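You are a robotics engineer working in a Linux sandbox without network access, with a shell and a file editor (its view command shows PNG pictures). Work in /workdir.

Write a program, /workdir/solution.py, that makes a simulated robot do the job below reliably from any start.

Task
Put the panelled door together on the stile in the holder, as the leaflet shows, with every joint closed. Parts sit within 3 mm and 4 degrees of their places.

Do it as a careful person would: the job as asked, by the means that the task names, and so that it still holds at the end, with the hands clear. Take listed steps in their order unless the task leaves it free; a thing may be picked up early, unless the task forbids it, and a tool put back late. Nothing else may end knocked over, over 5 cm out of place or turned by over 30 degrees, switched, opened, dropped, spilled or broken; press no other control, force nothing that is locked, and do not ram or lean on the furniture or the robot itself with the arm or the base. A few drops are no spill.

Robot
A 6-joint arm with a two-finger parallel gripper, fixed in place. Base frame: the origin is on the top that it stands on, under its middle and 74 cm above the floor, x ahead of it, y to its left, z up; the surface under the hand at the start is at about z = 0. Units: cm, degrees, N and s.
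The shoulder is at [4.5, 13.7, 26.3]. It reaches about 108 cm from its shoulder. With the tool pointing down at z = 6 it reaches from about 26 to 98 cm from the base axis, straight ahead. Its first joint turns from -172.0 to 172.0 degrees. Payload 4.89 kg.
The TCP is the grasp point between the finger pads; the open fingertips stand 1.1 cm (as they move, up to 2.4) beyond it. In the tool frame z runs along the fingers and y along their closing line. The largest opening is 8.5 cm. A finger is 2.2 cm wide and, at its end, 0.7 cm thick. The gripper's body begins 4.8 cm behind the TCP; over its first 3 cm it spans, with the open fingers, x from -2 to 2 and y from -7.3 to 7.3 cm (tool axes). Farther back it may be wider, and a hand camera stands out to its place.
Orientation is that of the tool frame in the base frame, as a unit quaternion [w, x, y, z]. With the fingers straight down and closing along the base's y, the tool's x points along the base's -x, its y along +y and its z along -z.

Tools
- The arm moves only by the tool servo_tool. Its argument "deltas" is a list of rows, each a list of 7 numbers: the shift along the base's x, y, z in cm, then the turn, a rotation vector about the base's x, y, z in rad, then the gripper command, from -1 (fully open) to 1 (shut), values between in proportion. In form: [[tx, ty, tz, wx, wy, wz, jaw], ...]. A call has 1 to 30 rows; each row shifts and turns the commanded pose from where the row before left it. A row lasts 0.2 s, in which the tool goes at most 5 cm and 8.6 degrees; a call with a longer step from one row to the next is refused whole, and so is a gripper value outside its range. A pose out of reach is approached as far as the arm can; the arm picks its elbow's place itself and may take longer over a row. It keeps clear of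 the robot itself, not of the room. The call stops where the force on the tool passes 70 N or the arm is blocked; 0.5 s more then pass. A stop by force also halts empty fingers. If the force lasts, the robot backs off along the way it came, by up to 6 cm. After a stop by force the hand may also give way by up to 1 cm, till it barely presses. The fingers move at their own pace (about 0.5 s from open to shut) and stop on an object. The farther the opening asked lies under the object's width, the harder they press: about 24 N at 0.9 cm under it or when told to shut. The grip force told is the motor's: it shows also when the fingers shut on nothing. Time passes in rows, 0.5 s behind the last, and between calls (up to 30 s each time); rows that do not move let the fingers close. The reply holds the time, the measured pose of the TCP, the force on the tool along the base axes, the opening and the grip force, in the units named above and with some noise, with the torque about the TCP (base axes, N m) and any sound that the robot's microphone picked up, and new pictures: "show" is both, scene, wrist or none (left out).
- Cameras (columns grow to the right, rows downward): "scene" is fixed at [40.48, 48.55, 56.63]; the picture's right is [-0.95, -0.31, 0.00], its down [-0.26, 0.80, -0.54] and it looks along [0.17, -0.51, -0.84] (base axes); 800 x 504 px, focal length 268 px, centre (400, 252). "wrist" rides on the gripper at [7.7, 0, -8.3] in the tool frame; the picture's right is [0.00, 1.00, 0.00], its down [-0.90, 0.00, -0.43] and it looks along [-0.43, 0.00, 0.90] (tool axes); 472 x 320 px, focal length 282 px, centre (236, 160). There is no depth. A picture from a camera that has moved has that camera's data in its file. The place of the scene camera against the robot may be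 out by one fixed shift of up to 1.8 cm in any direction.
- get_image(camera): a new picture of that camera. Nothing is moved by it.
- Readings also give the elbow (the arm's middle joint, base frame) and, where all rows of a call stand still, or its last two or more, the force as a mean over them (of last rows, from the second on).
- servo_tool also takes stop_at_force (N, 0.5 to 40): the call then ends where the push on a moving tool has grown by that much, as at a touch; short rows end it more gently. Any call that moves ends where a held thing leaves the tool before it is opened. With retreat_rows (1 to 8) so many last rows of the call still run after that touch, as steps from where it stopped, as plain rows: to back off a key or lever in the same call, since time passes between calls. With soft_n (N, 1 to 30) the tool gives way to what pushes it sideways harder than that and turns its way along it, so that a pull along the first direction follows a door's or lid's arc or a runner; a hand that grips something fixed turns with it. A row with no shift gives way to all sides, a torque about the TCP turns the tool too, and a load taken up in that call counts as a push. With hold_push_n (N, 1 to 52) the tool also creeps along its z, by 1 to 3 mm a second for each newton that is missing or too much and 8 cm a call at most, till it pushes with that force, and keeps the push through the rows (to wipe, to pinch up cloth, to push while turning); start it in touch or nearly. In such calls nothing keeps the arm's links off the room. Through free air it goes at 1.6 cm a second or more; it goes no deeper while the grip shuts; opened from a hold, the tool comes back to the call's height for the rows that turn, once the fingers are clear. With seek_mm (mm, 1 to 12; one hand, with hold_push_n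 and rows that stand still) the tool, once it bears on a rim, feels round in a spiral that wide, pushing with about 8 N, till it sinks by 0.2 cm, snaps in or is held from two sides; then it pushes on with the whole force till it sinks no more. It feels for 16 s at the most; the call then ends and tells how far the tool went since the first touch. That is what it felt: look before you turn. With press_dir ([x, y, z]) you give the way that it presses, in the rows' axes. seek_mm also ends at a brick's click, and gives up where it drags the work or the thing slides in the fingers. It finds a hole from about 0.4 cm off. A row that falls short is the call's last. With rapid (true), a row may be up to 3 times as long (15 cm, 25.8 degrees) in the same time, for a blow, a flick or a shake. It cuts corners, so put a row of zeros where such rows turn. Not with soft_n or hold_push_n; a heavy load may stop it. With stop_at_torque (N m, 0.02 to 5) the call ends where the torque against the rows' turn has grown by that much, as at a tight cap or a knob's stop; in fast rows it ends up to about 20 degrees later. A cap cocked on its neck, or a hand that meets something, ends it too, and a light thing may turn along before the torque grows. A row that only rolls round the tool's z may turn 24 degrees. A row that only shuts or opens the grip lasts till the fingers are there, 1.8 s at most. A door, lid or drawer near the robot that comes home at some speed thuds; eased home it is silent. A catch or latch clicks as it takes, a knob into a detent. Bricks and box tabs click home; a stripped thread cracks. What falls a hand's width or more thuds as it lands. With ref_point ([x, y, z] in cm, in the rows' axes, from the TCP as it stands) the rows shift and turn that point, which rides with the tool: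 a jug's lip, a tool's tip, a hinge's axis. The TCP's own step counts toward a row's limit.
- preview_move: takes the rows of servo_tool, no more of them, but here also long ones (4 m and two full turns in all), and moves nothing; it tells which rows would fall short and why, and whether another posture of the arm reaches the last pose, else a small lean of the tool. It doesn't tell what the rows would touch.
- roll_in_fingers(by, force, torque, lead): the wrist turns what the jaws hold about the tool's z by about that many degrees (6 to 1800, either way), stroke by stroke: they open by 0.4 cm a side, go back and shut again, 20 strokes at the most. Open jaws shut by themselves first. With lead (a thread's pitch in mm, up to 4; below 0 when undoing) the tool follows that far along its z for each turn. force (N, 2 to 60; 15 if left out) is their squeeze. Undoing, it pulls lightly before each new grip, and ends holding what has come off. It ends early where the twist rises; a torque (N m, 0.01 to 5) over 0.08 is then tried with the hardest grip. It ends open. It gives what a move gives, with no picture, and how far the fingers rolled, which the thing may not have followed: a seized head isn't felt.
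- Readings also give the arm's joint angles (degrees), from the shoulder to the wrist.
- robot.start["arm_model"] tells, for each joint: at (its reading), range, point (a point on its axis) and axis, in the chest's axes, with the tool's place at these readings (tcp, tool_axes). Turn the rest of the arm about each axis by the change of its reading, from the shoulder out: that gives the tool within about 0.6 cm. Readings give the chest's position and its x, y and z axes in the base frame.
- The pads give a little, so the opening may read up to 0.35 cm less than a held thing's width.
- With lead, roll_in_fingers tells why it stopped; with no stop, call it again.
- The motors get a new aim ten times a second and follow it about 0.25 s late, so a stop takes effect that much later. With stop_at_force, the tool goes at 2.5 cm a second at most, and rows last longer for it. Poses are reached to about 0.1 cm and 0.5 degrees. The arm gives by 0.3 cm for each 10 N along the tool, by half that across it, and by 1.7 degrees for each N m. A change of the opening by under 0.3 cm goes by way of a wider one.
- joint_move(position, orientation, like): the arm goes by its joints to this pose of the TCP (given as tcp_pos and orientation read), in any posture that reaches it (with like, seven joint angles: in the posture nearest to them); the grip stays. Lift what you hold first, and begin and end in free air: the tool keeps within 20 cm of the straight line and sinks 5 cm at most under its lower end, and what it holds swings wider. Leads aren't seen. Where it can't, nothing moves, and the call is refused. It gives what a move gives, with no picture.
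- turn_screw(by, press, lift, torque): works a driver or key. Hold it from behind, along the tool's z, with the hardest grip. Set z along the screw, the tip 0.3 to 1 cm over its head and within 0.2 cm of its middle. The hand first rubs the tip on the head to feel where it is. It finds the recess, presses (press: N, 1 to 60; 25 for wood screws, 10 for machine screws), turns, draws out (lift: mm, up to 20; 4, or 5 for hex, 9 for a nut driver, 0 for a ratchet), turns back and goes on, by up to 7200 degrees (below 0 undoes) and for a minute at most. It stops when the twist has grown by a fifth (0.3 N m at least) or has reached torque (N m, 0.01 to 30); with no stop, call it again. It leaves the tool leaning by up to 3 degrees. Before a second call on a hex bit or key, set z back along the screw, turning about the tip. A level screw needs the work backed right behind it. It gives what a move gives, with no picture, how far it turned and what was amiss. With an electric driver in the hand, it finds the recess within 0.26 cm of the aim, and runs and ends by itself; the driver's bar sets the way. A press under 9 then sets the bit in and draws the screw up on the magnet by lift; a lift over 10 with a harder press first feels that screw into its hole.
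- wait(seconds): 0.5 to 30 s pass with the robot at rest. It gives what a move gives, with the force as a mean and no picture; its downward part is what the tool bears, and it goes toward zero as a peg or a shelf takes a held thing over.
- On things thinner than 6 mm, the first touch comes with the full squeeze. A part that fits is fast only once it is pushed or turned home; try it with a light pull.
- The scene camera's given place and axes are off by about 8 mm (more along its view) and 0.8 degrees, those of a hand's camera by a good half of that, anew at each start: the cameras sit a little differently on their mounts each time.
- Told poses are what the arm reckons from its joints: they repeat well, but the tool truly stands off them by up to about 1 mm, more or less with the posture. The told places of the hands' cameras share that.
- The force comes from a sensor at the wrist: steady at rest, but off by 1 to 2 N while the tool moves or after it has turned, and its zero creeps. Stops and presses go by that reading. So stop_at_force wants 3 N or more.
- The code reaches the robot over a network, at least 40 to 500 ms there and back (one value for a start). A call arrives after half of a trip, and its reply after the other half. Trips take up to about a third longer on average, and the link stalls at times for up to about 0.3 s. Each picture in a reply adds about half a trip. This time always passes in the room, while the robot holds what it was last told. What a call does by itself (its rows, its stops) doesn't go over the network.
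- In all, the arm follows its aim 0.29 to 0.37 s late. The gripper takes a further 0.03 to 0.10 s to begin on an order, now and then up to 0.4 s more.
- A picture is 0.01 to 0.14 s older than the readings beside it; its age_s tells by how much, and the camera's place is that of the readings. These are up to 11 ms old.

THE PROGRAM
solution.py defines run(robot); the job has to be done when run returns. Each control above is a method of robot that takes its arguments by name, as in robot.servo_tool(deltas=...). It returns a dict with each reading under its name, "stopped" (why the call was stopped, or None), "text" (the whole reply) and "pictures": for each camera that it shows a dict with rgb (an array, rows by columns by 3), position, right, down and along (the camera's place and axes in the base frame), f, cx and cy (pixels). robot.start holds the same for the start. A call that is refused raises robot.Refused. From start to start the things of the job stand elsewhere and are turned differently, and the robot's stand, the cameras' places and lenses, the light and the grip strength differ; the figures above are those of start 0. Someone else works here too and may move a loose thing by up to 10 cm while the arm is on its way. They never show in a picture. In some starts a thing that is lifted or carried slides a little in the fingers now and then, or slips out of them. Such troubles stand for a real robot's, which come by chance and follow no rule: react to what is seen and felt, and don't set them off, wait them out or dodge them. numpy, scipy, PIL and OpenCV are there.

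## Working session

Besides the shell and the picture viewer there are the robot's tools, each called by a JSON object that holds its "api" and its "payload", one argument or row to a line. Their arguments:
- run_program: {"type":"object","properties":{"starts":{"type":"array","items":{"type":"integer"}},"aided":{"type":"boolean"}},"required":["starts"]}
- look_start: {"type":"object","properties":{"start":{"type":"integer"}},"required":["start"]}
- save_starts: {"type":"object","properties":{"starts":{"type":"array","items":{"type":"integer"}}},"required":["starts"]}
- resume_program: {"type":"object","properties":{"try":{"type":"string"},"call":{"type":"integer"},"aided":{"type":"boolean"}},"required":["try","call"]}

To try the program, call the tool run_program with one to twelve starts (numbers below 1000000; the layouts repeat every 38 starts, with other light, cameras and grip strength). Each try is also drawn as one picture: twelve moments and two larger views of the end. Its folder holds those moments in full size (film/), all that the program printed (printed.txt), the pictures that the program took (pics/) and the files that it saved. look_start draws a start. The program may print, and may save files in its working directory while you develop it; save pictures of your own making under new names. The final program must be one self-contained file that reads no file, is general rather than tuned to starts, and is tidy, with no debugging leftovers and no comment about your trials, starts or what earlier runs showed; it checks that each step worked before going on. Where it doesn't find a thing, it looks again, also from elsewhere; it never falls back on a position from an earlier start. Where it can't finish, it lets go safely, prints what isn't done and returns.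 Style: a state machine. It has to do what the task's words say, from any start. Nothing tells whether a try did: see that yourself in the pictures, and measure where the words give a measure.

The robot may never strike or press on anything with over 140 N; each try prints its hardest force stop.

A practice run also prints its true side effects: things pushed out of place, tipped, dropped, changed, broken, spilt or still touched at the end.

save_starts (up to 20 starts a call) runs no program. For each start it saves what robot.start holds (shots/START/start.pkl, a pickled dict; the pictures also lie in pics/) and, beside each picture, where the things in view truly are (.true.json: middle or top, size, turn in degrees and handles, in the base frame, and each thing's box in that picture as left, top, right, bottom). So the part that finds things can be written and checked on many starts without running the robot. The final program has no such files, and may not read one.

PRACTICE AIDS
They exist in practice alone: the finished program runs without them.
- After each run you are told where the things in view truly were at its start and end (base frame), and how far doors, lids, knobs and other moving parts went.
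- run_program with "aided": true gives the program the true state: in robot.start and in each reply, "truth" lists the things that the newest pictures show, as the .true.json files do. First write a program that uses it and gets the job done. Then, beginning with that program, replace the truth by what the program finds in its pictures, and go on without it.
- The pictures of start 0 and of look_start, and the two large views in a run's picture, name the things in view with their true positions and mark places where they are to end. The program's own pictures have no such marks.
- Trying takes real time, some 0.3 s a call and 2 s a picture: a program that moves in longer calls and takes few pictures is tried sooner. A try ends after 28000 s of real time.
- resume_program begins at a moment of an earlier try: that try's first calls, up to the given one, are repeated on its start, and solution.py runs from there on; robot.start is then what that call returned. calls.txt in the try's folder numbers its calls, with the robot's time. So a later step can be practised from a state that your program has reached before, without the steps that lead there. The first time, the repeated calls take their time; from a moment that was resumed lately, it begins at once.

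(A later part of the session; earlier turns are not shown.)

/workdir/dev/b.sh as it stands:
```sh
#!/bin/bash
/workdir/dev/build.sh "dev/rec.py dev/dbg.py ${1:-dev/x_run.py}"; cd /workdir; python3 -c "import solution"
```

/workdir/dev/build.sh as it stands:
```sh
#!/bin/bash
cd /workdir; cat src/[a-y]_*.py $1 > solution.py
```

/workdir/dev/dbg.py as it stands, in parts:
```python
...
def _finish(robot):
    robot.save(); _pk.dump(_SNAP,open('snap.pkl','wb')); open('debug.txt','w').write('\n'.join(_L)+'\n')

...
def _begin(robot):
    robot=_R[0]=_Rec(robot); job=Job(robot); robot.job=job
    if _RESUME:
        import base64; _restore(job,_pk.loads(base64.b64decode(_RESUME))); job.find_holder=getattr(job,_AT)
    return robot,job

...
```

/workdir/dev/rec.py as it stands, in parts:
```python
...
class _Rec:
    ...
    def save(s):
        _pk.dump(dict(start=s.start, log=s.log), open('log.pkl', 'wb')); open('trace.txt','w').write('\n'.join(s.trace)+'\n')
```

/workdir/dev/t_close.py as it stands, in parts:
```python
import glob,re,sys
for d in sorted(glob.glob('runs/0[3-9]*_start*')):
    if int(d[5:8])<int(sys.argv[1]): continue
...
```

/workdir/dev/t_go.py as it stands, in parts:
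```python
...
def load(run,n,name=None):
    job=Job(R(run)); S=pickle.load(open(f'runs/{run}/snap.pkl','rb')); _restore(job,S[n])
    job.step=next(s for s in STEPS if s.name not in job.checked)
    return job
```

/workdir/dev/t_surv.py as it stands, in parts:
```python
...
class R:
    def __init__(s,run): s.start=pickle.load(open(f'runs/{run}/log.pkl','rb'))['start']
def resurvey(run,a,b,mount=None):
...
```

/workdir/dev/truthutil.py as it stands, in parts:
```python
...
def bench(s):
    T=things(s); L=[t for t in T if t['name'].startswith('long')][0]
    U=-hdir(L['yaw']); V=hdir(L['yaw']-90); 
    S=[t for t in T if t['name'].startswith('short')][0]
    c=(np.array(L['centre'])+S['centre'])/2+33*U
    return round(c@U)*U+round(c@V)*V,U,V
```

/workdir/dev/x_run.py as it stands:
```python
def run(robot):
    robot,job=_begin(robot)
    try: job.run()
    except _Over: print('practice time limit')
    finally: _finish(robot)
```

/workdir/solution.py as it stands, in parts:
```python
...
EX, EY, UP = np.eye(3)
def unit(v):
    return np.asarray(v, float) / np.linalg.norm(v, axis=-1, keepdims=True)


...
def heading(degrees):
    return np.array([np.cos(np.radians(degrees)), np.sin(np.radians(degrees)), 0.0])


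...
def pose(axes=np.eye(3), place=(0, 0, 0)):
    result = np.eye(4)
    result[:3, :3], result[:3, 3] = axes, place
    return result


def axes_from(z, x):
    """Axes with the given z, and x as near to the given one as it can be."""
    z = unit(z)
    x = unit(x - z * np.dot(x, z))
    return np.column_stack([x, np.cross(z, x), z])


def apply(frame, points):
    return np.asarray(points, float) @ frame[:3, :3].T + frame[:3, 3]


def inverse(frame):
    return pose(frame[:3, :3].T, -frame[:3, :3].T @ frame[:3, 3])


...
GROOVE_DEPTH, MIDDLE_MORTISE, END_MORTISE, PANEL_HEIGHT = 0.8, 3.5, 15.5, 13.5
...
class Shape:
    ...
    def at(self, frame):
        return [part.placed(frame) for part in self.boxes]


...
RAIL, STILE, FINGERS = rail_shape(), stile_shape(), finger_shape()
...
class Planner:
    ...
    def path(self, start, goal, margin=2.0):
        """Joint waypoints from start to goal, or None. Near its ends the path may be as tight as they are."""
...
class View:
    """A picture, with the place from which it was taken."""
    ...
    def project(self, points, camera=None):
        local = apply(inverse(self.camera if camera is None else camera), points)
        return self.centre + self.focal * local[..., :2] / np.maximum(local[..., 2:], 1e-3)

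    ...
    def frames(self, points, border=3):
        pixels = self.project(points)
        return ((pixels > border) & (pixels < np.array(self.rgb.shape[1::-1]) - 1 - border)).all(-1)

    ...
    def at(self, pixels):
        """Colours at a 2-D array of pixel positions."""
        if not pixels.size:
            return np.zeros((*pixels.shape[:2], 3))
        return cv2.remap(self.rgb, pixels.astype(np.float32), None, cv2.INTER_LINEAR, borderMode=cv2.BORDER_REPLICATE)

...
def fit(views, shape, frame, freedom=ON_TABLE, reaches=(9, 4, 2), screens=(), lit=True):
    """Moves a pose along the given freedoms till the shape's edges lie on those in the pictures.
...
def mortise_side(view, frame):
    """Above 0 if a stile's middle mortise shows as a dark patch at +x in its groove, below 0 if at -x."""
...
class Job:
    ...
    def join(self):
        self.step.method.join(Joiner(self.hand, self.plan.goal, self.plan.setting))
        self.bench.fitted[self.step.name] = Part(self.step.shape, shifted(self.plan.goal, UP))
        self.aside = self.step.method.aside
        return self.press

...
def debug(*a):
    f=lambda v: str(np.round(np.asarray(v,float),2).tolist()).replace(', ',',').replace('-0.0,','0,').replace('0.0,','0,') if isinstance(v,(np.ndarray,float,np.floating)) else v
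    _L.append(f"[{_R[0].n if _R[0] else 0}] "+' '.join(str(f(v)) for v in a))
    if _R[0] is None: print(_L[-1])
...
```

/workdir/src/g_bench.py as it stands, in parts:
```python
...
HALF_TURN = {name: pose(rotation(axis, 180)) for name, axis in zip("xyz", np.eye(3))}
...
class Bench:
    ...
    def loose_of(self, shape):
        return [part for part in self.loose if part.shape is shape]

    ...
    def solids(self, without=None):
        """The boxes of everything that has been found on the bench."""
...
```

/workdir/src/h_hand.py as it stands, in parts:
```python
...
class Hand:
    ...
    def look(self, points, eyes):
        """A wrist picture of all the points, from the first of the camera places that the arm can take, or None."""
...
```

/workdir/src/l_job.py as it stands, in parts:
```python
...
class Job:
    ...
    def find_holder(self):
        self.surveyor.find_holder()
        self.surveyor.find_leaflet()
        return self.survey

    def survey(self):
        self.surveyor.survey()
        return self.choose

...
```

```bash
cd /workdir && python3 -c "
from PIL import Image, ImageDraw
S=Image.new('RGB',(1416,960))
for i,n in enumerate([549,575]):
    im=Image.open(f'runs/052_start101/pics/{n}_wrist.png'); S.paste(im.resize((708,480),Image.LANCZOS),(708*i,0))
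import numpy as np
for i,n in enumerate([549,575]):
    a=np.asarray(Image.open(f'runs/052_start101/pics/{n}_wrist.png').convert('RGB'),float); a=np.clip((a/120)**0.8*255,0,255); S.paste(Image.fromarray(a.astype('uint8')).resize((708,480),Image.LANCZOS),(708*i,480))
S.save('view/a.png')"; grep -h "\] mortise" runs/0{32,40,43,46,53}_*/debug.txt | awk '{printf "%s ", $3}'; ls dev
```

```text
-0.83 0.21 0.28 1.55 -0.95 -0.84 0.34 -1.17 0.43 -0.85 0.28 -0.78 0.23 -0.76 0.42 -0.83 0.39 0.81 -1.04 1.59 0.9 0.36 -0.72 1.06 0.44 1.0 0.19 1.18 0.5 0.73 0.93 0.78 0.4 0.44 0.32 0.33 1.03 0.5 1.04 0.38 0.42 0.47 -1.5 0.89 0.69 0.93 -0.21 -0.22 0.84 0.35 0.43 0.34 0.18 0.54 0.17 0.7 0.84 0.29 0.74 0.49 -0.05 -0.35 0.33 0.77 -0.91 -0.77 0.87 -1.53 0.62 0.58 0.8 0.89 1.58 0.25 -0.8 0.07 0.09 -0.19 0.16 -0.24 0.57 0.63 0.98 0.08 -1.23 1.01 0.41 0.22 -1.19 0.93 0.25 0.3 0.25 0.32 0.88 0.25 0.25 1.09 0.29 0.11 0.87 0.44 -0.61 0.64 0.54 1.03 0.44 0.97 0.66 1.56 0.83 0.12 0.1 0.06 0.32 -0.57 1.05 -0.01 0.05 0.15 b.sh
base.py
build.sh
d.sh
dbg.py
dims.py
ed.py
final.sh
l.sh
list.py
mont.py
ov.py
plans.sh
r.sh
rec.py
s.sh
show.py
slides.py
t_askew.py
t_cal.py
t_cal2.py
t_cal3.py
t_cams.py
t_close.py
t_col.py
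t_fake.py
t_find.py
t_fit.py
t_go.py
t_groove.py
t_hold.py
t_pan.py
t_plan.py
t_rack.py
t_rz.py
t_scene.py
t_scoop.py
t_self.py
t_self2.py
t_self3.py
t_stand.py
t_surv.py
t_wal.py
t_why.py
t_why2.py
tr.sh
truthutil.py
where.py
x_101.py
x_collect.py
x_cross.py
x_drop.py
x_few.py
x_force.py
x_fore.py
x_grip.py
x_play.py
x_prev.py
x_proto.py
x_run.py
x_scoop.py
x_self.py
x_swing.py
x_thick.py
x_win.py
```

View /workdir/view/a.png

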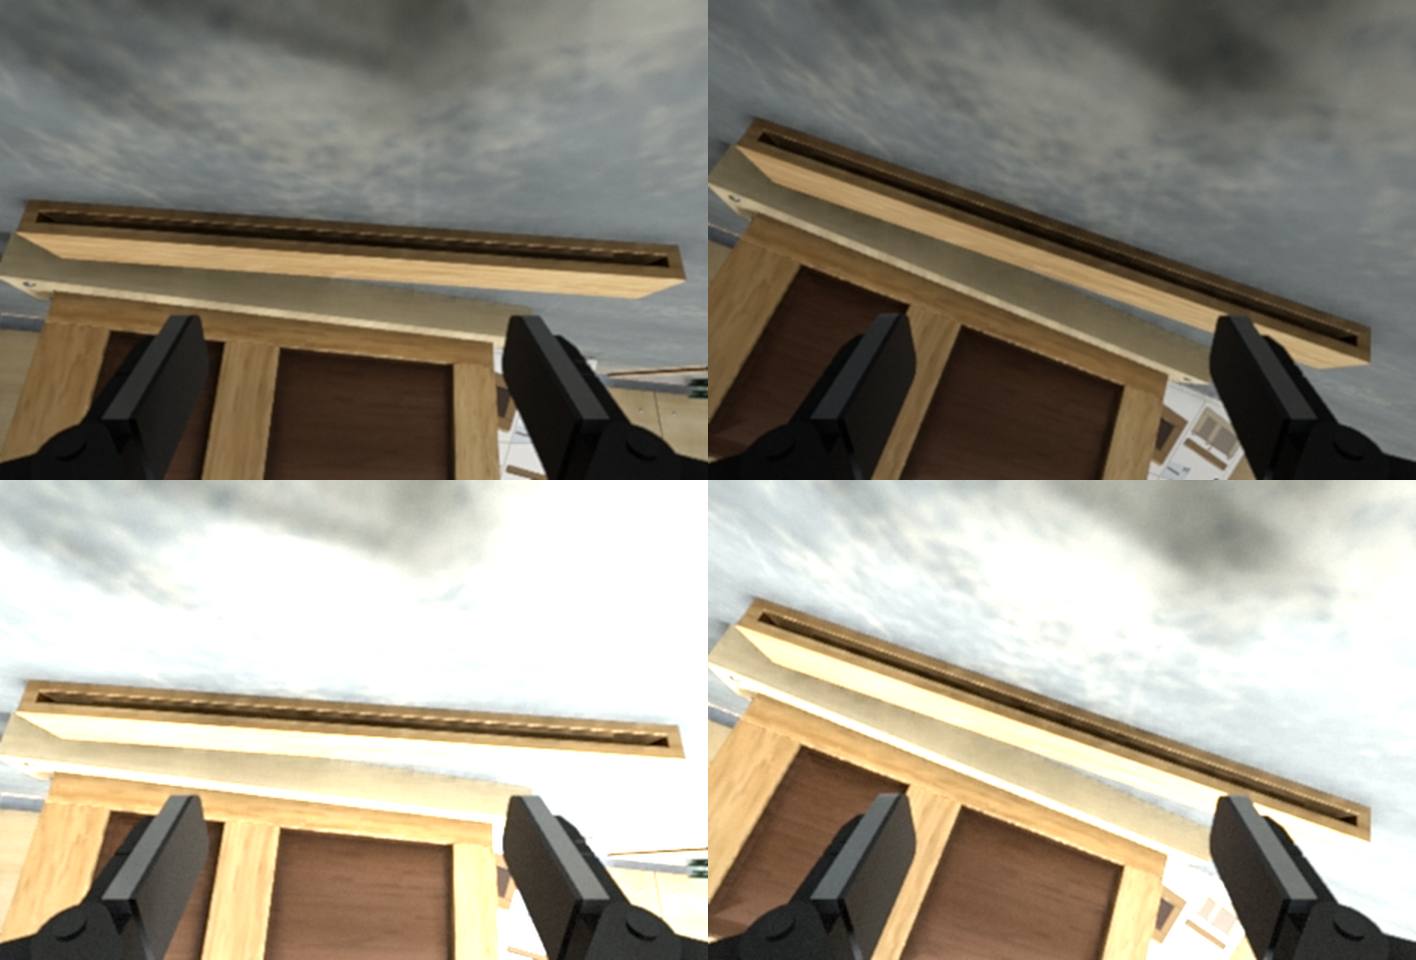

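```bash
cd /workdir && dev/b.sh; cat > dev/t_mort.py <<'E'
import sys,glob,re,pickle,json; sys.path.insert(0,'.')
from solution import *
from PIL import Image
D=[]
for d in sorted(glob.glob('runs/0[3-9]*_start*')):
    if int(d[5:8])<int(sys.argv[1]): continue
    try: txt=open(d+'/debug.txt').read()
    except: continue
    ms=re.findall(r'\[(\d+)\] mortise (\S+) (\[.*?\])',txt)
    if not ms: continue
    L={e['n']:e for e in pickle.load(open(d+'/log.pkl','rb'))['log']}
    for n,ev,x in ms:
        e=L[int(n)]; v=View(e['pic'],e['mount']); x=unit(np.array(eval(x),float))
        ts=[t for t in e['truth'] or [] if t['name']=='door stile' and 80<t['tilt']<100 and abs(heading(t['yaw'])@x)>0.998]
        if not ts: continue
        t=ts[0]; c=np.array(t['centre']); z=np.cross(x,UP); z*=np.sign(z@(v.eye-c))
        if unit(v.eye-c)[2]>0.7: continue
        f,s,_=fit([v],STILE,pose(axes_from(z,x),c))
        D.append((d[5:].replace('_start',':')+':'+n,v,f,np.sign(heading(t['yaw'])@x)))
pickle.dump(D,open('/tmp/mort.pkl','wb'))
for k,v,f,s in D: print(k,int(s),round(mortise_side(v,f),2),end=' | ')
E
python3 dev/t_mort.py 30
```

```text
031:0:451 1 0.55 | 031:1:541 1 0.14 | 031:11:40 1 0.16 | 031:9:428 1 0.53 | 032:10:384 1 0.21 | 032:10:615 1 0.27 | 032:13:368 1 0.31 | 032:14:447 1 0.44 | 032:2:367 1 0.2 | 032:4:434 1 0.23 | 032:5:365 1 0.42 | 032:6:433 1 0.38 | 040:11:458 1 0.18 | 040:15:26 -1 -0.31 | 040:15:426 1 0.44 | 040:16:371 1 0.18 | 040:17:418 1 0.42 | 040:18:642 1 0.39 | 040:18:781 1 0.44 | 040:18:817 1 0.31 | 040:18:842 1 0.33 | 040:19:413 1 0.44 | 040:21:406 1 0.35 | 040:21:432 1 0.38 | 040:21:459 1 0.46 | 040:22:454 1 0.69 | 040:3:530 1 0.36 | 040:3:555 1 0.44 | 040:3:580 1 0.35 | 040:3:607 1 0.19 | 040:36:444 1 0.04 | 040:7:438 1 0.23 | 043:18:121 1 0.48 | 043:18:128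 1 -0.05 | 043:18:130 1 -0.33 | 043:22:79 1 0.69 | 043:24:78 1 0.24 | 043:25:115 1 0.1 | 043:25:117 1 0.02 | 043:25:124 -1 -0.04 | 043:25:233 -1 0.15 | 046:27:450 1 0.03 | 046:29:499 1 0.23 | 046:29:525 1 0.19 | 046:30:32 1 0.33 | 046:30:503 1 0.24 | 046:30:529 1 0.3 | 046:30:556 1 0.2 | 046:30:585 1 0.33 | 046:31:406 1 0.02 | 046:31:432 1 0.27 | 046:32:381 1 0.29 | 046:32:408 1 0.11 | 046:33:396 1 0.42 | 046:34:46 -1 0.1 | 046:34:503 1 0.53 | 046:35:382 1 0.38 | 046:37:381 1 0.52 | 053:100:438 1 0.12 | 053:100:465 1 0.09 | 053:100:592 1 0.06 | 053:100:594 1 0.26 | 053:101:446 1 0.09 | 053:101:448 1 0.02 | 053:101:450 1 0.17 | 
```

```bash
cd /workdir && cat > /tmp/t.py <<'E'
import sys,pickle; sys.path.insert(0,'.')
from solution import *
from PIL import Image,ImageDraw
D=pickle.load(open('/tmp/mort.pkl','rb'))
D=sorted(D,key=lambda d:abs(mortise_side(d[1],d[2])))
D=D[:22]+D[-30::8]
S=Image.new('RGB',(1300,13*84))
for i,(k,v,f,s) in enumerate(D):
    up=np.sign(f[2,1]); X,Y=np.meshgrid(np.arange(-8,8,0.025),np.arange(1,-1,-0.025))
    a=v.at(v.project(apply(f,np.stack([X*s,Y*up,X*0+2],-1))))
    g=np.log(a.mean(-1)+8); lo=np.percentile(g,2); g=np.clip((g-lo)/1.2*255+15,0,255)
    im=Image.fromarray(g.astype('uint8')).convert('RGB'); e=apply(inverse(f),v.eye)-[0,0,2]
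    ImageDraw.Draw(im).text((2,0),f"{k} {s*mortise_side(v,f):.2f} d{np.linalg.norm(e):.0f} sl{np.degrees(np.arctan2(abs(e[1]),e[2])):.0f} x{e[0]*s:.0f} lo{np.exp(lo)-8:.0f}",fill='red'); S.paste(im,(650*(i%2),84*(i//2)))
S.save('view/a.png')
E
python3 /tmp/t.py
```

```text
(no output)
```

View /workdir/view/a.png

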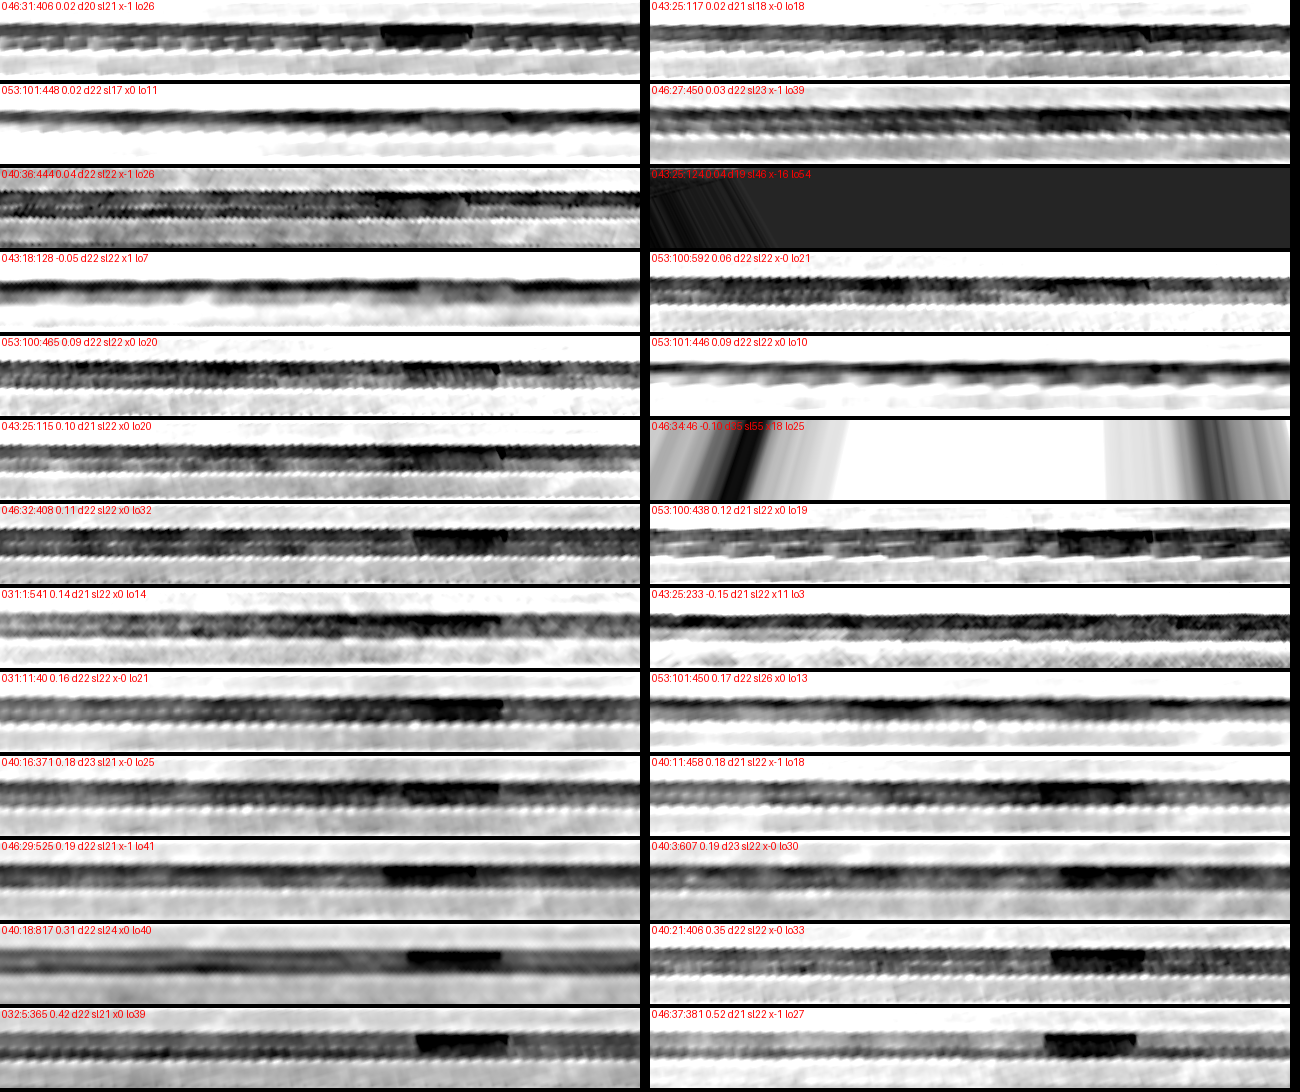

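```bash
cd /workdir && python3 - <<'E'
s=open('dev/t_mort.py').read()
s=s.replace("and 80<t['tilt']<100 and abs","and abs").replace("t=ts[0]; c=np.array(t['centre']); z=np.cross(x,UP); z*=np.sign(z@(v.eye-c))\n        if unit(v.eye-c)[2]>0.7: continue","t=min(ts,key=lambda t:np.linalg.norm(v.project(t['centre'])-v.centre)); c=np.array(t['centre']); z=np.cross(x,UP); z*=np.sign(z@(v.eye-c))\n        if t['tilt']<20: z=UP\n        if not v.frames(c,50): continue").replace("for k,v,f,s in D: print","for k,v,f,s in []: print")
open('dev/t_mort.py','w').write(s)
E
python3 dev/t_mort.py 30; cat > /tmp/t.py <<'E'
import sys,pickle,json; sys.path.insert(0,'.')
from solution import *
from PIL import Image
D=pickle.load(open('/tmp/mort.pkl','rb'))
def ms(view, frame, sig, rows, shift=0.6):
    eye = apply(inverse(frame), view.eye)
    x = np.arange(-7, 7.01, 0.04)
    mouth = x + (eye[0] - x) * GROOVE_DEPTH / (eye[2] - 2 + GROOVE_DEPTH)
    grid = np.stack(np.broadcast_arrays(mouth, np.array(rows)[:, None] * np.sign(eye[1]), 2), -1)
    light = np.log(view.at(view.project(apply(frame, grid))).mean(-1) + 12)
    steps = gaussian_filter1d(light, sig, order=1)*sig*2.5 - gaussian_filter1d(light, 4*sig, order=1)*sig*2.5
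    pairs = -(np.roll(steps, 29, 1) * np.roll(steps, -29, 1)).mean(0)
    return [np.sqrt(max(pairs[np.abs(x - c) < shift].max(),1e-6)) for c in (3.5,-3.5)]
print(len(D))
for sig in (2,3,4,6):
  for rows in ((0,0.1,0.2),(0.1,0.2,0.3),(-0.1,0,0.1,0.2,0.3),(0,0.1,0.2,0.3)):
    R=np.array([ms(v,f,sig,rows)[::int(s)] for k,v,f,s in D]); r=R[:,0]/R[:,1]; o=np.argsort(r)
    print(sig,len(rows),rows[0],'false max',R[:,1].max().round(3),[(D[i][0],*R[i].round(3).tolist()) for i in o[:4]])
E
python3 /tmp/t.py
```

```text
127
2 3 0 false max 0.14 [('040:36:444', 0.056, 0.081), ('053:101:450', 0.048, 0.047), ('031:1:541', 0.092, 0.076), ('046:30:556', 0.163, 0.132)]
2 3 0.1 false max 0.338 [('053:101:450', 0.059, 0.108), ('040:36:444', 0.028, 0.044), ('053:101:446', 0.04, 0.039), ('046:31:406', 0.069, 0.063)]
2 5 -0.1 false max 0.262 [('053:101:450', 0.0430000014603138, 0.08100000023841858), ('040:36:444', 0.06199999898672104, 0.06700000166893005), ('031:1:541', 0.0729999989271164, 0.06700000166893005), ('053:101:446', 0.03400000184774399, 0.028999999165534973)]
2 4 0 false max 0.293 [('053:101:450', 0.05, 0.093), ('040:36:444', 0.047, 0.075), ('053:101:448', 0.077, 0.072), ('031:1:541', 0.08, 0.07)]
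3 3 0 false max 0.144 [('040:36:444', 0.035, 0.094), ('043:25:233', 0.044, 0.057), ('053:101:446', 0.055, 0.046), ('031:1:541', 0.111, 0.092)]
3 3 0.1 false max 0.353 [('040:36:444', 0.024, 0.065), ('053:101:450', 0.07, 0.093), ('043:25:233', 0.063, 0.059), ('053:101:446', 0.048, 0.044)]
3 5 -0.1 false max 0.273 [('040:36:444', 0.07, 0.091), ('053:101:446', 0.035, 0.044), ('053:101:450', 0.06, 0.067), ('031:1:541', 0.09, 0.085)]
3 4 0 false max 0.306 [('040:36:444', 0.035, 0.089), ('053:101:450', 0.062, 0.078), ('043:25:233', 0.052, 0.051), ('031:1:541', 0.106, 0.081)]
4 3 0 false max 0.128 [('043:25:233', 0.013, 0.068), ('040:36:444', 0.034, 0.106), ('053:100:592', 0.047, 0.04), ('053:101:446', 0.07, 0.053)]
4 3 0.1 false max 0.296 [('040:36:444', 0.037, 0.085), ('043:25:233', 0.035, 0.063), ('053:101:450', 0.094, 0.085), ('031:1:541', 0.131, 0.093)]
4 5 -0.1 false max 0.229 [('040:36:444', 0.067, 0.106), ('043:25:233', 0.058, 0.058), ('053:101:446', 0.052, 0.052), ('031:1:541', 0.103, 0.088)]
4 4 0 false max 0.256 [('040:36:444', 0.032, 0.102), ('043:25:233', 0.029, 0.058), ('053:101:450', 0.09, 0.071), ('031:1:541', 0.118, 0.081)]
6 3 0 false max 0.136 [('040:36:444', 0.048, 0.112), ('043:25:233', 0.049, 0.088), ('053:100:438', 0.165, 0.123), ('043:25:117', 0.045, 0.027)]
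6 3 0.1 false max 0.134 [('043:25:233', 0.032, 0.075), ('040:36:444', 0.078, 0.108), ('053:101:450', 0.113, 0.087), ('031:11:40', 0.15, 0.091)]
6 5 -0.1 false max 0.115 [('040:36:444', 0.066, 0.107), ('043:25:233', 0.077, 0.084), ('053:101:446', 0.076, 0.056), ('043:18:130', 0.131, 0.073)]
6 4 0 false max 0.118 [('043:25:233', 0.045, 0.076), ('040:36:444', 0.075, 0.109), ('053:101:450', 0.11, 0.07), ('053:100:438', 0.186, 0.107)]
```

```bash
cd /workdir && cat > dev/x_mort.py <<'E'
def run(robot):
    robot,job=_begin(robot); D=[]
    try:
        job.find_holder(); job.survey(); S=job.surveyor
        print([p.shape.name[0] for p in job.bench.loose],list(job.bench.fitted),job.bench.leaflet is not None)
        st=[p for p in job.bench.loose_of(STILE) if p.lies_flat][0]
        if np.dot(st.pose[:3, 2], job.bench.holder[:3, 1] + UP) < 0: st.pose = st.pose @ HALF_TURN["y"]
        for d,sl in [(24,20),(24,14),(20,15),(20,20),(20,26),(16,26),(16,21),(16,17),(13,20),(13,25)]:
            n=st.pose[:3,2]; e=st.place+d*(np.cos(np.radians(sl))*n+np.sin(np.radians(sl))*UP)
            v=job.hand.look(apply(st.pose,[(x,0,2) for x in range(-6,7,2)]),[e])
            if v:
                f,s,_=fit([v],STILE,st.pose,screens=job.bench.solids(st))
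                t=min([t for t in robot.truth if t['name']=='door stile'],key=lambda t:np.linalg.norm(t['centre']-st.place))
                D.append((d,sl,v.__dict__|{'screens':[]},f,np.sign(heading(t['yaw'])@f[:3,0]),s,st.pose))
    except Trouble as e: print(e)
    finally: _finish(robot); _pk.dump(D,open('mort.pkl','wb'))
E
dev/b.sh dev/x_mort.py
```

```text
(no output)
```

{"api": "run_program", "payload": {
  "starts": [101,18,36,528,577,584,566,511,595,586,519,575],
  "aided": true
}}

```text
start 101: the program ran to its end; ended at 106 s after 50 calls; force stops 0; side effects: none; picture: runs/059_start101/film.png
truly, at the start (base frame, cm): door stile middle [38.9, 21.6, 1.0], turned -120.0 degrees; end rail middle [67.2, 28.1, 1.0], turned -134.0 degrees; end rail middle [80.7, 40.3, 1.0], turned -111.0 degrees; twin-grooved rail middle [70.4, 37.5, 1.0], turned -136.0 degrees; long walnut panel middle [27.2, -14.5, 8.6], turned -135.0 degrees; short walnut panel middle [20.9, -8.1, 8.6], turned -135.0 degrees; door stile middle [55.2, 8.3, 2.0], turned -144.0 degrees
truly, at the end (base frame, cm): door stile middle [38.9, 21.6, 1.0], turned -120.0 degrees; end rail middle [67.2, 28.1, 1.0], turned -134.0 degrees; end rail middle [80.7, 40.3, 1.0], turned -111.0 degrees; twin-grooved rail middle [70.4, 37.5, 1.0], turned -136.0 degrees; short walnut panel middle [20.9, -8.1, 8.6], turned -135.0 degrees; door stile middle [55.2, 8.3, 2.0], turned -144.0 degrees
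['s', 'r', 'r', 'r', 's', 'l', 's'] [] True

start 18: the program ran to its end; ended at 97 s after 46 calls; force stops 0; side effects: none; picture: runs/059_start18/film.png
truly, at the start (base frame, cm): door stile middle [34.2, 8.4, 1.0], turned -136.0 degrees; end rail middle [62.8, 24.5, 1.0], turned -143.0 degrees; end rail middle [77.5, 38.0, 1.0], turned -158.0 degrees; twin-grooved rail middle [63.1, 36.7, 1.0], turned -132.0 degrees; long walnut panel middle [27.2, -21.6, 8.6], turned -135.0 degrees; short walnut panel middle [20.9, -15.2, 8.6], turned -135.0 degrees; door stile middle [44.5, 9.6, 2.0], turned 43.0 degrees
truly, at the end (base frame, cm): door stile middle [34.2, 8.4, 1.0], turned -136.0 degrees; end rail middle [62.8, 24.5, 1.0], turned -143.0 degrees; end rail middle [77.5, 38.0, 1.0], turned -158.0 degrees; twin-grooved rail middle [63.1, 36.7, 1.0], turned -132.0 degrees; long walnut panel middle [27.2, -21.6, 8.6], turned -135.0 degrees; short walnut panel middle [20.9, -15.2, 8.6], turned -135.0 degrees; door stile middle [44.5, 9.6, 2.0], turned 43.0 degrees
['s', 'r', 'r', 'r', 's', 'l', 's'] [] True

start 36: the program ran to its end; ended at 93 s after 50 calls; force stops 0; side effects: none; picture: runs/059_start36/film.png
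truly, at the start (base frame, cm): door stile middle [37.1, -8.1, 1.0], turned -35.0 degrees; end rail middle [21.0, 25.9, 1.0], turned -36.0 degrees; end rail middle [8.5, 38.6, 1.0], turned -23.0 degrees; twin-grooved rail middle [12.6, 28.7, 1.0], turned -52.0 degrees; long walnut panel middle [64.0, -15.2, 8.6], turned -45.0 degrees; short walnut panel middle [57.6, -21.6, 8.6], turned -45.0 degrees; door stile middle [37.5, 4.9, 3.2], turned -45.0 degrees; leaflet middle [38.4, 40.2, 13.3], turned -43.0 degrees
truly, at the end (base frame, cm): door stile middle [37.1, -8.1, 1.0], turned -35.0 degrees; end rail middle [21.0, 25.9, 1.0], turned -36.0 degrees; end rail middle [8.5, 38.6, 1.0], turned -23.0 degrees; twin-grooved rail middle [12.6, 28.7, 1.0], turned -52.0 degrees; long walnut panel middle [64.0, -15.2, 8.6], turned -45.0 degrees; short walnut panel middle [57.6, -21.6, 8.6], turned -45.0 degrees; door stile middle [37.5, 4.9, 3.2], turned -45.0 degrees
['s', 'r', 'r', 'r', 'l', 's'] ['first stile'] True

start 528: the program ran to its end; ended at 97 s after 52 calls; force stops 0; side effects: none; picture: runs/059_start528/film.png
truly, at the start (base frame, cm): door stile middle [51.0, -20.9, 1.0], turned -175.0 degrees; end rail middle [73.9, -24.3, 1.0], turned -180.0 degrees; end rail middle [87.8, -28.8, 1.0], turned 174.0 degrees; twin-grooved rail middle [80.3, -30.3, 1.0], turned 180.0 degrees; long walnut panel middle [14.0, -34.5, 8.6], turned 180.0 degrees; short walnut panel middle [14.0, -25.5, 8.6], turned 180.0 degrees; door stile middle [35.0, -41.9, 2.0], turned -175.0 degrees
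truly, at the end (base frame, cm): door stile middle [51.0, -20.9, 1.0], turned -175.0 degrees; end rail middle [73.9, -24.3, 1.0], turned -180.0 degrees; end rail middle [87.8, -28.8, 1.0], turned 174.0 degrees; twin-grooved rail middle [80.3, -30.3, 1.0], turned 180.0 degrees; long walnut panel middle [14.0, -34.5, 8.6], turned 180.0 degrees; short walnut panel middle [14.0, -25.5, 8.6], turned 180.0 degrees; door stile middle [35.0, -41.9, 2.0], turned -175.0 degrees; leaflet middle [77.5, -53.0, 13.3], turned -172.0 degrees
['s', 's', 'r', 'r', 'r', 'l', 's'] [] True

start 577: the program ran to its end; ended at 105 s after 50 calls; force stops 0; side effects: none; picture: runs/059_start577/film.png
truly, at the start (base frame, cm): door stile middle [17.2, 37.2, 1.0], turned -105.0 degrees; end rail middle [27.1, 66.1, 1.0], turned -90.0 degrees; end rail middle [23.9, 85.2, 1.0], turned -83.0 degrees; twin-grooved rail middle [29.9, 72.8, 1.0], turned -94.0 degrees; long walnut panel middle [34.5, 9.0, 8.6], turned -90.0 degrees; short walnut panel middle [25.5, 9.0, 8.6], turned -90.0 degrees; door stile middle [39.1, 43.1, 2.0], turned 99.0 degrees
truly, at the end (base frame, cm): door stile middle [17.2, 37.2, 1.0], turned -105.0 degrees; end rail middle [27.1, 66.1, 1.0], turned -90.0 degrees; end rail middle [23.9, 85.2, 1.0], turned -83.0 degrees; twin-grooved rail middle [29.9, 72.8, 1.0], turned -94.0 degrees; long walnut panel middle [34.5, 9.0, 8.6], turned -90.0 degrees; short walnut panel middle [25.5, 9.0, 8.6], turned -90.0 degrees; door stile middle [39.1, 43.1, 2.0], turned 99.0 degrees
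['s', 'r', 'r', 'r', 's', 'l', 's'] [] True

start 584: the program ran to its end; ended at 102 s after 50 calls; force stops 0; side effects: none; picture: runs/059_start584/film.png
truly, at the start (base frame, cm): door stile middle [38.4, -20.7, 1.0], turned -179.0 degrees; end rail middle [72.6, -26.0, 1.0], turned 174.0 degrees; end rail middle [89.7, -17.9, 1.0], turned -156.0 degrees; twin-grooved rail middle [80.9, -34.5, 1.0], turned -179.0 degrees; long walnut panel middle [14.0, -34.5, 8.6], turned 180.0 degrees; short walnut panel middle [14.0, -25.5, 8.6], turned 180.0 degrees; door stile middle [46.5, -37.3, 2.0], turned -9.0 degrees
truly, at the end (base frame, cm): door stile middle [38.4, -20.7, 1.0], turned -179.0 degrees; end rail middle [72.6, -26.0, 1.0], turned 174.0 degrees; end rail middle [89.7, -17.9, 1.0], turned -156.0 degrees; twin-grooved rail middle [80.9, -34.5, 1.0], turned -179.0 degrees; long walnut panel middle [14.0, -34.5, 8.6], turned 180.0 degrees; short walnut panel middle [14.0, -25.5, 8.6], turned 180.0 degrees; door stile middle [46.5, -37.3, 2.0], turned -9.0 degrees
['s', 'r', 'r', 'r', 's', 'l', 's'] [] True

start 566: the program ran to its end; ended at 93 s after 50 calls; force stops 0; side effects: none; picture: runs/059_start566/film.png
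truly, at the start (base frame, cm): door stile middle [51.0, -20.9, 1.0], turned -175.0 degrees; end rail middle [73.9, -24.3, 1.0], turned -180.0 degrees; end rail middle [87.8, -28.8, 1.0], turned 174.0 degrees; twin-grooved rail middle [80.3, -30.3, 1.0], turned 180.0 degrees; long walnut panel middle [14.0, -34.5, 8.6], turned 180.0 degrees; short walnut panel middle [14.0, -25.5, 8.6], turned 180.0 degrees; door stile middle [35.0, -41.9, 2.0], turned -175.0 degrees; leaflet middle [77.5, -53.0, 13.3], turned -172.0 degrees
truly, at the end (base frame, cm): door stile middle [51.0, -20.9, 1.0], turned -175.0 degrees; end rail middle [73.9, -24.3, 1.0], turned -180.0 degrees; end rail middle [87.8, -28.8, 1.0], turned 174.0 degrees; twin-grooved rail middle [80.3, -30.3, 1.0], turned 180.0 degrees; long walnut panel middle [14.0, -34.5, 8.6], turned 180.0 degrees; short walnut panel middle [14.0, -25.5, 8.6], turned 180.0 degrees; door stile middle [35.0, -41.9, 2.0], turned -175.0 degrees; leaflet middle [77.5, -53.0, 13.3], turned -172.0 degrees
['s', 's', 'r', 'r', 'r', 'l', 's'] [] True

start 511: the program ran to its end; ended at 84 s after 50 calls; force stops 0; side effects: none; picture: runs/059_start511/film.png
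truly, at the start (base frame, cm): door stile middle [15.6, 41.9, 1.0], turned -73.0 degrees; end rail middle [30.4, 72.0, 1.0], turned -96.0 degrees; end rail middle [19.5, 89.1, 1.0], turned -68.0 degrees; twin-grooved rail middle [24.0, 79.1, 1.0], turned -85.0 degrees; long walnut panel middle [34.5, 14.0, 8.6], turned -90.0 degrees; short walnut panel middle [25.5, 14.0, 8.6], turned -90.0 degrees; door stile middle [30.0, 47.0, 3.2], turned -90.0 degrees
truly, at the end (base frame, cm): door stile middle [15.6, 41.9, 1.0], turned -73.0 degrees; end rail middle [30.4, 72.0, 1.0], turned -96.0 degrees; end rail middle [19.5, 89.1, 1.0], turned -68.0 degrees; twin-grooved rail middle [24.0, 79.1, 1.0], turned -85.0 degrees; long walnut panel middle [34.5, 14.0, 8.6], turned -90.0 degrees; short walnut panel middle [25.5, 14.0, 8.6], turned -90.0 degrees; door stile middle [30.0, 47.0, 3.2], turned -90.0 degrees
['s', 'r', 'r', 'r', 'l', 's'] ['first stile'] True

start 595: the program ran to its end; ended at 88 s after 50 calls; force stops 0; side effects: none; picture: runs/059_start595/film.png
truly, at the start (base frame, cm): door stile middle [38.9, 21.6, 1.0], turned -120.0 degrees; end rail middle [67.2, 28.1, 1.0], turned -134.0 degrees; end rail middle [80.7, 40.3, 1.0], turned -111.0 degrees; twin-grooved rail middle [70.4, 37.5, 1.0], turned -136.0 degrees; long walnut panel middle [27.2, -14.5, 8.6], turned -135.0 degrees; short walnut panel middle [20.9, -8.1, 8.6], turned -135.0 degrees; door stile middle [55.2, 8.3, 2.0], turned -144.0 degrees
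truly, at the end (base frame, cm): door stile middle [38.9, 21.6, 1.0], turned -120.0 degrees; end rail middle [67.2, 28.1, 1.0], turned -134.0 degrees; end rail middle [80.7, 40.3, 1.0], turned -111.0 degrees; twin-grooved rail middle [70.4, 37.5, 1.0], turned -136.0 degrees; long walnut panel middle [27.2, -14.5, 8.6], turned -135.0 degrees; short walnut panel middle [20.9, -8.1, 8.6], turned -135.0 degrees; door stile middle [55.2, 8.3, 2.0], turned -144.0 degrees
['s', 'r', 'r', 'r', 's', 'l', 's'] [] True

start 586: the program ran to its end; ended at 84 s after 50 calls; force stops 0; side effects: none; picture: runs/059_start586/film.png
truly, at the start (base frame, cm): door stile middle [44.8, -17.2, 1.0], turned -171.0 degrees; end rail middle [69.8, -18.3, 1.0], turned -150.0 degrees; end rail middle [90.5, -26.2, 1.0], turned 149.0 degrees; twin-grooved rail middle [80.2, -31.7, 1.0], turned -180.0 degrees; long walnut panel middle [14.0, -34.5, 8.6], turned -180.0 degrees; short walnut panel middle [14.0, -25.5, 8.6], turned -180.0 degrees; door stile middle [47.0, -30.0, 3.2], turned -180.0 degrees
truly, at the end (base frame, cm): door stile middle [44.8, -17.2, 1.0], turned -171.0 degrees; end rail middle [69.8, -18.3, 1.0], turned -150.0 degrees; end rail middle [90.5, -26.2, 1.0], turned 149.0 degrees; twin-grooved rail middle [80.2, -31.7, 1.0], turned -180.0 degrees; long walnut panel middle [14.0, -34.5, 8.6], turned -180.0 degrees; short walnut panel middle [14.0, -25.5, 8.6], turned -180.0 degrees; door stile middle [47.0, -30.0, 3.2], turned -180.0 degrees
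['r', 'r', 'r', 's', 'l', 's'] ['first stile'] True

start 519: the program ran to its end; ended at 83 s after 50 calls; force stops 0; side effects: none; picture: runs/059_start519/film.png
truly, at the start (base frame, cm): door stile middle [38.9, 21.6, 1.0], turned -120.0 degrees; end rail middle [67.2, 28.1, 1.0], turned -134.0 degrees; end rail middle [80.7, 40.3, 1.0], turned -111.0 degrees; twin-grooved rail middle [70.4, 37.5, 1.0], turned -136.0 degrees; long walnut panel middle [27.2, -14.5, 8.6], turned -135.0 degrees; short walnut panel middle [20.9, -8.1, 8.6], turned -135.0 degrees; door stile middle [55.2, 8.3, 2.0], turned -144.0 degrees; leaflet middle [83.8, 12.1, 13.3], turned -138.0 degrees
truly, at the end (base frame, cm): door stile middle [41.5, 26.0, 1.0], turned -120.0 degrees; end rail middle [67.2, 28.1, 1.0], turned -134.0 degrees; end rail middle [80.7, 40.3, 1.0], turned -111.0 degrees; twin-grooved rail middle [70.4, 37.5, 1.0], turned -136.0 degrees; long walnut panel middle [27.2, -14.5, 8.6], turned -135.0 degrees; short walnut panel middle [20.9, -8.1, 8.6], turned -135.0 degrees; door stile middle [55.2, 8.3, 2.0], turned -144.0 degrees
['s', 'r', 'r', 'r', 's', 'l', 's'] [] True

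start 575: the program ran to its end; ended at 100 s after 50 calls; force stops 0; side effects: none; picture: runs/059_start575/film.png
truly, at the start (base frame, cm): door stile middle [37.4, 23.7, 1.0], turned -134.0 degrees; end rail middle [66.0, 29.3, 1.0], turned -147.0 degrees; end rail middle [80.5, 38.8, 1.0], turned -136.0 degrees; twin-grooved rail middle [66.3, 44.4, 1.0], turned -135.0 degrees; long walnut panel middle [27.2, -14.5, 8.6], turned -135.0 degrees; short walnut panel middle [20.9, -8.1, 8.6], turned -135.0 degrees; door stile middle [47.4, 12.0, 3.2], turned -135.0 degrees; leaflet middle [77.9, 5.7, 13.3], turned -139.0 degrees
truly, at the end (base frame, cm): door stile middle [37.4, 23.7, 1.0], turned -134.0 degrees; end rail middle [66.0, 29.3, 1.0], turned -147.0 degrees; end rail middle [80.5, 38.8, 1.0], turned -136.0 degrees; twin-grooved rail middle [66.3, 44.4, 1.0], turned -135.0 degrees; long walnut panel middle [27.2, -14.5, 8.6], turned -135.0 degrees; short walnut panel middle [20.9, -8.1, 8.6], turned -135.0 degrees; door stile middle [47.4, 12.0, 3.2], turned -135.0 degrees; leaflet middle [77.9, 5.7, 13.3], turned -139.0 degrees
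['r', 'r', 'r', 's', 'l', 's'] ['first stile'] True
```

```bash
cd /workdir; cat > /tmp/t.py <<'E'
import sys,pickle,glob; sys.path.insert(0,'.')
from solution import *
from PIL import Image,ImageDraw
def ms(view, frame, sig=5, rows=(-0.1,0,0.1,0.2,0.3), shift=0.6):
    eye = apply(inverse(frame), view.eye)
    x = np.arange(-7, 7.01, 0.04)
    mouth = x + (eye[0] - x) * GROOVE_DEPTH / (eye[2] - 2 + GROOVE_DEPTH)
    grid = np.stack(np.broadcast_arrays(mouth, np.array(rows)[:, None] * np.sign(eye[1]), 2), -1)
    light = np.log(view.at(view.project(apply(frame, grid))).mean(-1) + 12)
    steps = gaussian_filter1d(light, sig, order=1)*sig*2.5 - gaussian_filter1d(light, 4*sig, order=1)*sig*2.5
    pairs = -(np.roll(steps, 29, 1) * np.roll(steps, -29, 1)).mean(0)
    return [np.sqrt(max(pairs[np.abs(x - c) < shift].max(),1e-6)) for c in (3.5,-3.5)]
if __name__=='__main__':
  for d in sorted(glob.glob('runs/059_*')):
    out=[]
    for dist,sl,vd,f,s,sup,p in pickle.load(open(d+'/mort.pkl','rb')):
        v=View.__new__(View); v.__dict__.update(vd); a,b=ms(v,f)[::int(s)]
        out.append(f"{dist}/{sl}:{100*a:.0f},{100*b:.0f}")
    print(d[14:],' '.join(out))
E
python3 /tmp/t.py; grep -l leant runs/059*/trace.txt
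```

```text
101 24/20:11,2 24/14:14,2 20/15:12,6 20/20:11,6 20/26:8,0 16/26:8,4 16/21:8,8 16/17:14,5 13/20:9,5 13/25:5,3
18 24/20:21,4 24/14:30,3 20/15:31,3 20/20:31,4 20/26:28,4 16/26:24,2 16/21:31,5 16/17:40,4
36 24/20:10,5 24/14:18,8 20/15:24,8 20/20:16,6 20/26:10,6 16/26:15,9 16/21:17,0 16/17:23,8 13/20:23,5 13/25:21,9
511 24/20:20,2 24/14:17,5 20/15:14,0 20/20:12,8 20/26:8,4 16/26:14,0 16/21:25,5 16/17:27,1 13/20:21,4 13/25:16,2
519 24/20:30,0 24/14:23,3 20/15:4,14 20/20:13,13 20/26:12,7 16/26:2,9 16/21:13,4 16/17:6,4 13/20:15,12 13/25:15,5
528 24/20:10,7 24/14:14,2 20/15:27,2 20/20:21,3 20/26:18,6 16/26:15,6 16/21:10,3 16/17:30,2 13/20:28,4 13/25:14,2
566 24/20:11,1 24/14:13,4 20/15:20,3 20/20:24,4 20/26:17,4 16/26:21,3 16/21:21,3 16/17:33,4 13/20:32,1 13/25:31,1
575 24/20:33,8 24/14:39,8 20/15:37,4 20/20:50,2 20/26:37,5 16/26:43,4 16/21:38,3 16/17:48,2 13/20:46,10 13/25:30,4
577 24/20:46,0 24/14:44,3 20/15:52,3 20/20:51,9 20/26:36,4 16/26:50,2 16/21:57,2 16/17:53,1 13/20:54,1 13/25:35,6
584 24/20:36,0 24/14:38,3 20/15:35,8 20/20:48,8 20/26:37,6 16/26:36,6 16/21:39,6 16/17:49,4 13/20:49,11 13/25:46,5
586 24/20:14,3 24/14:13,6 20/15:13,1 20/20:20,1 20/26:19,5 16/26:19,3 16/21:31,4 16/17:29,2 13/20:33,2 13/25:26,2
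595 24/20:20,7 24/14:17,4 20/15:24,5 20/20:27,9 20/26:23,13 16/26:31,3 16/21:33,6 16/17:39,4 13/20:36,7 13/25:33,10
```

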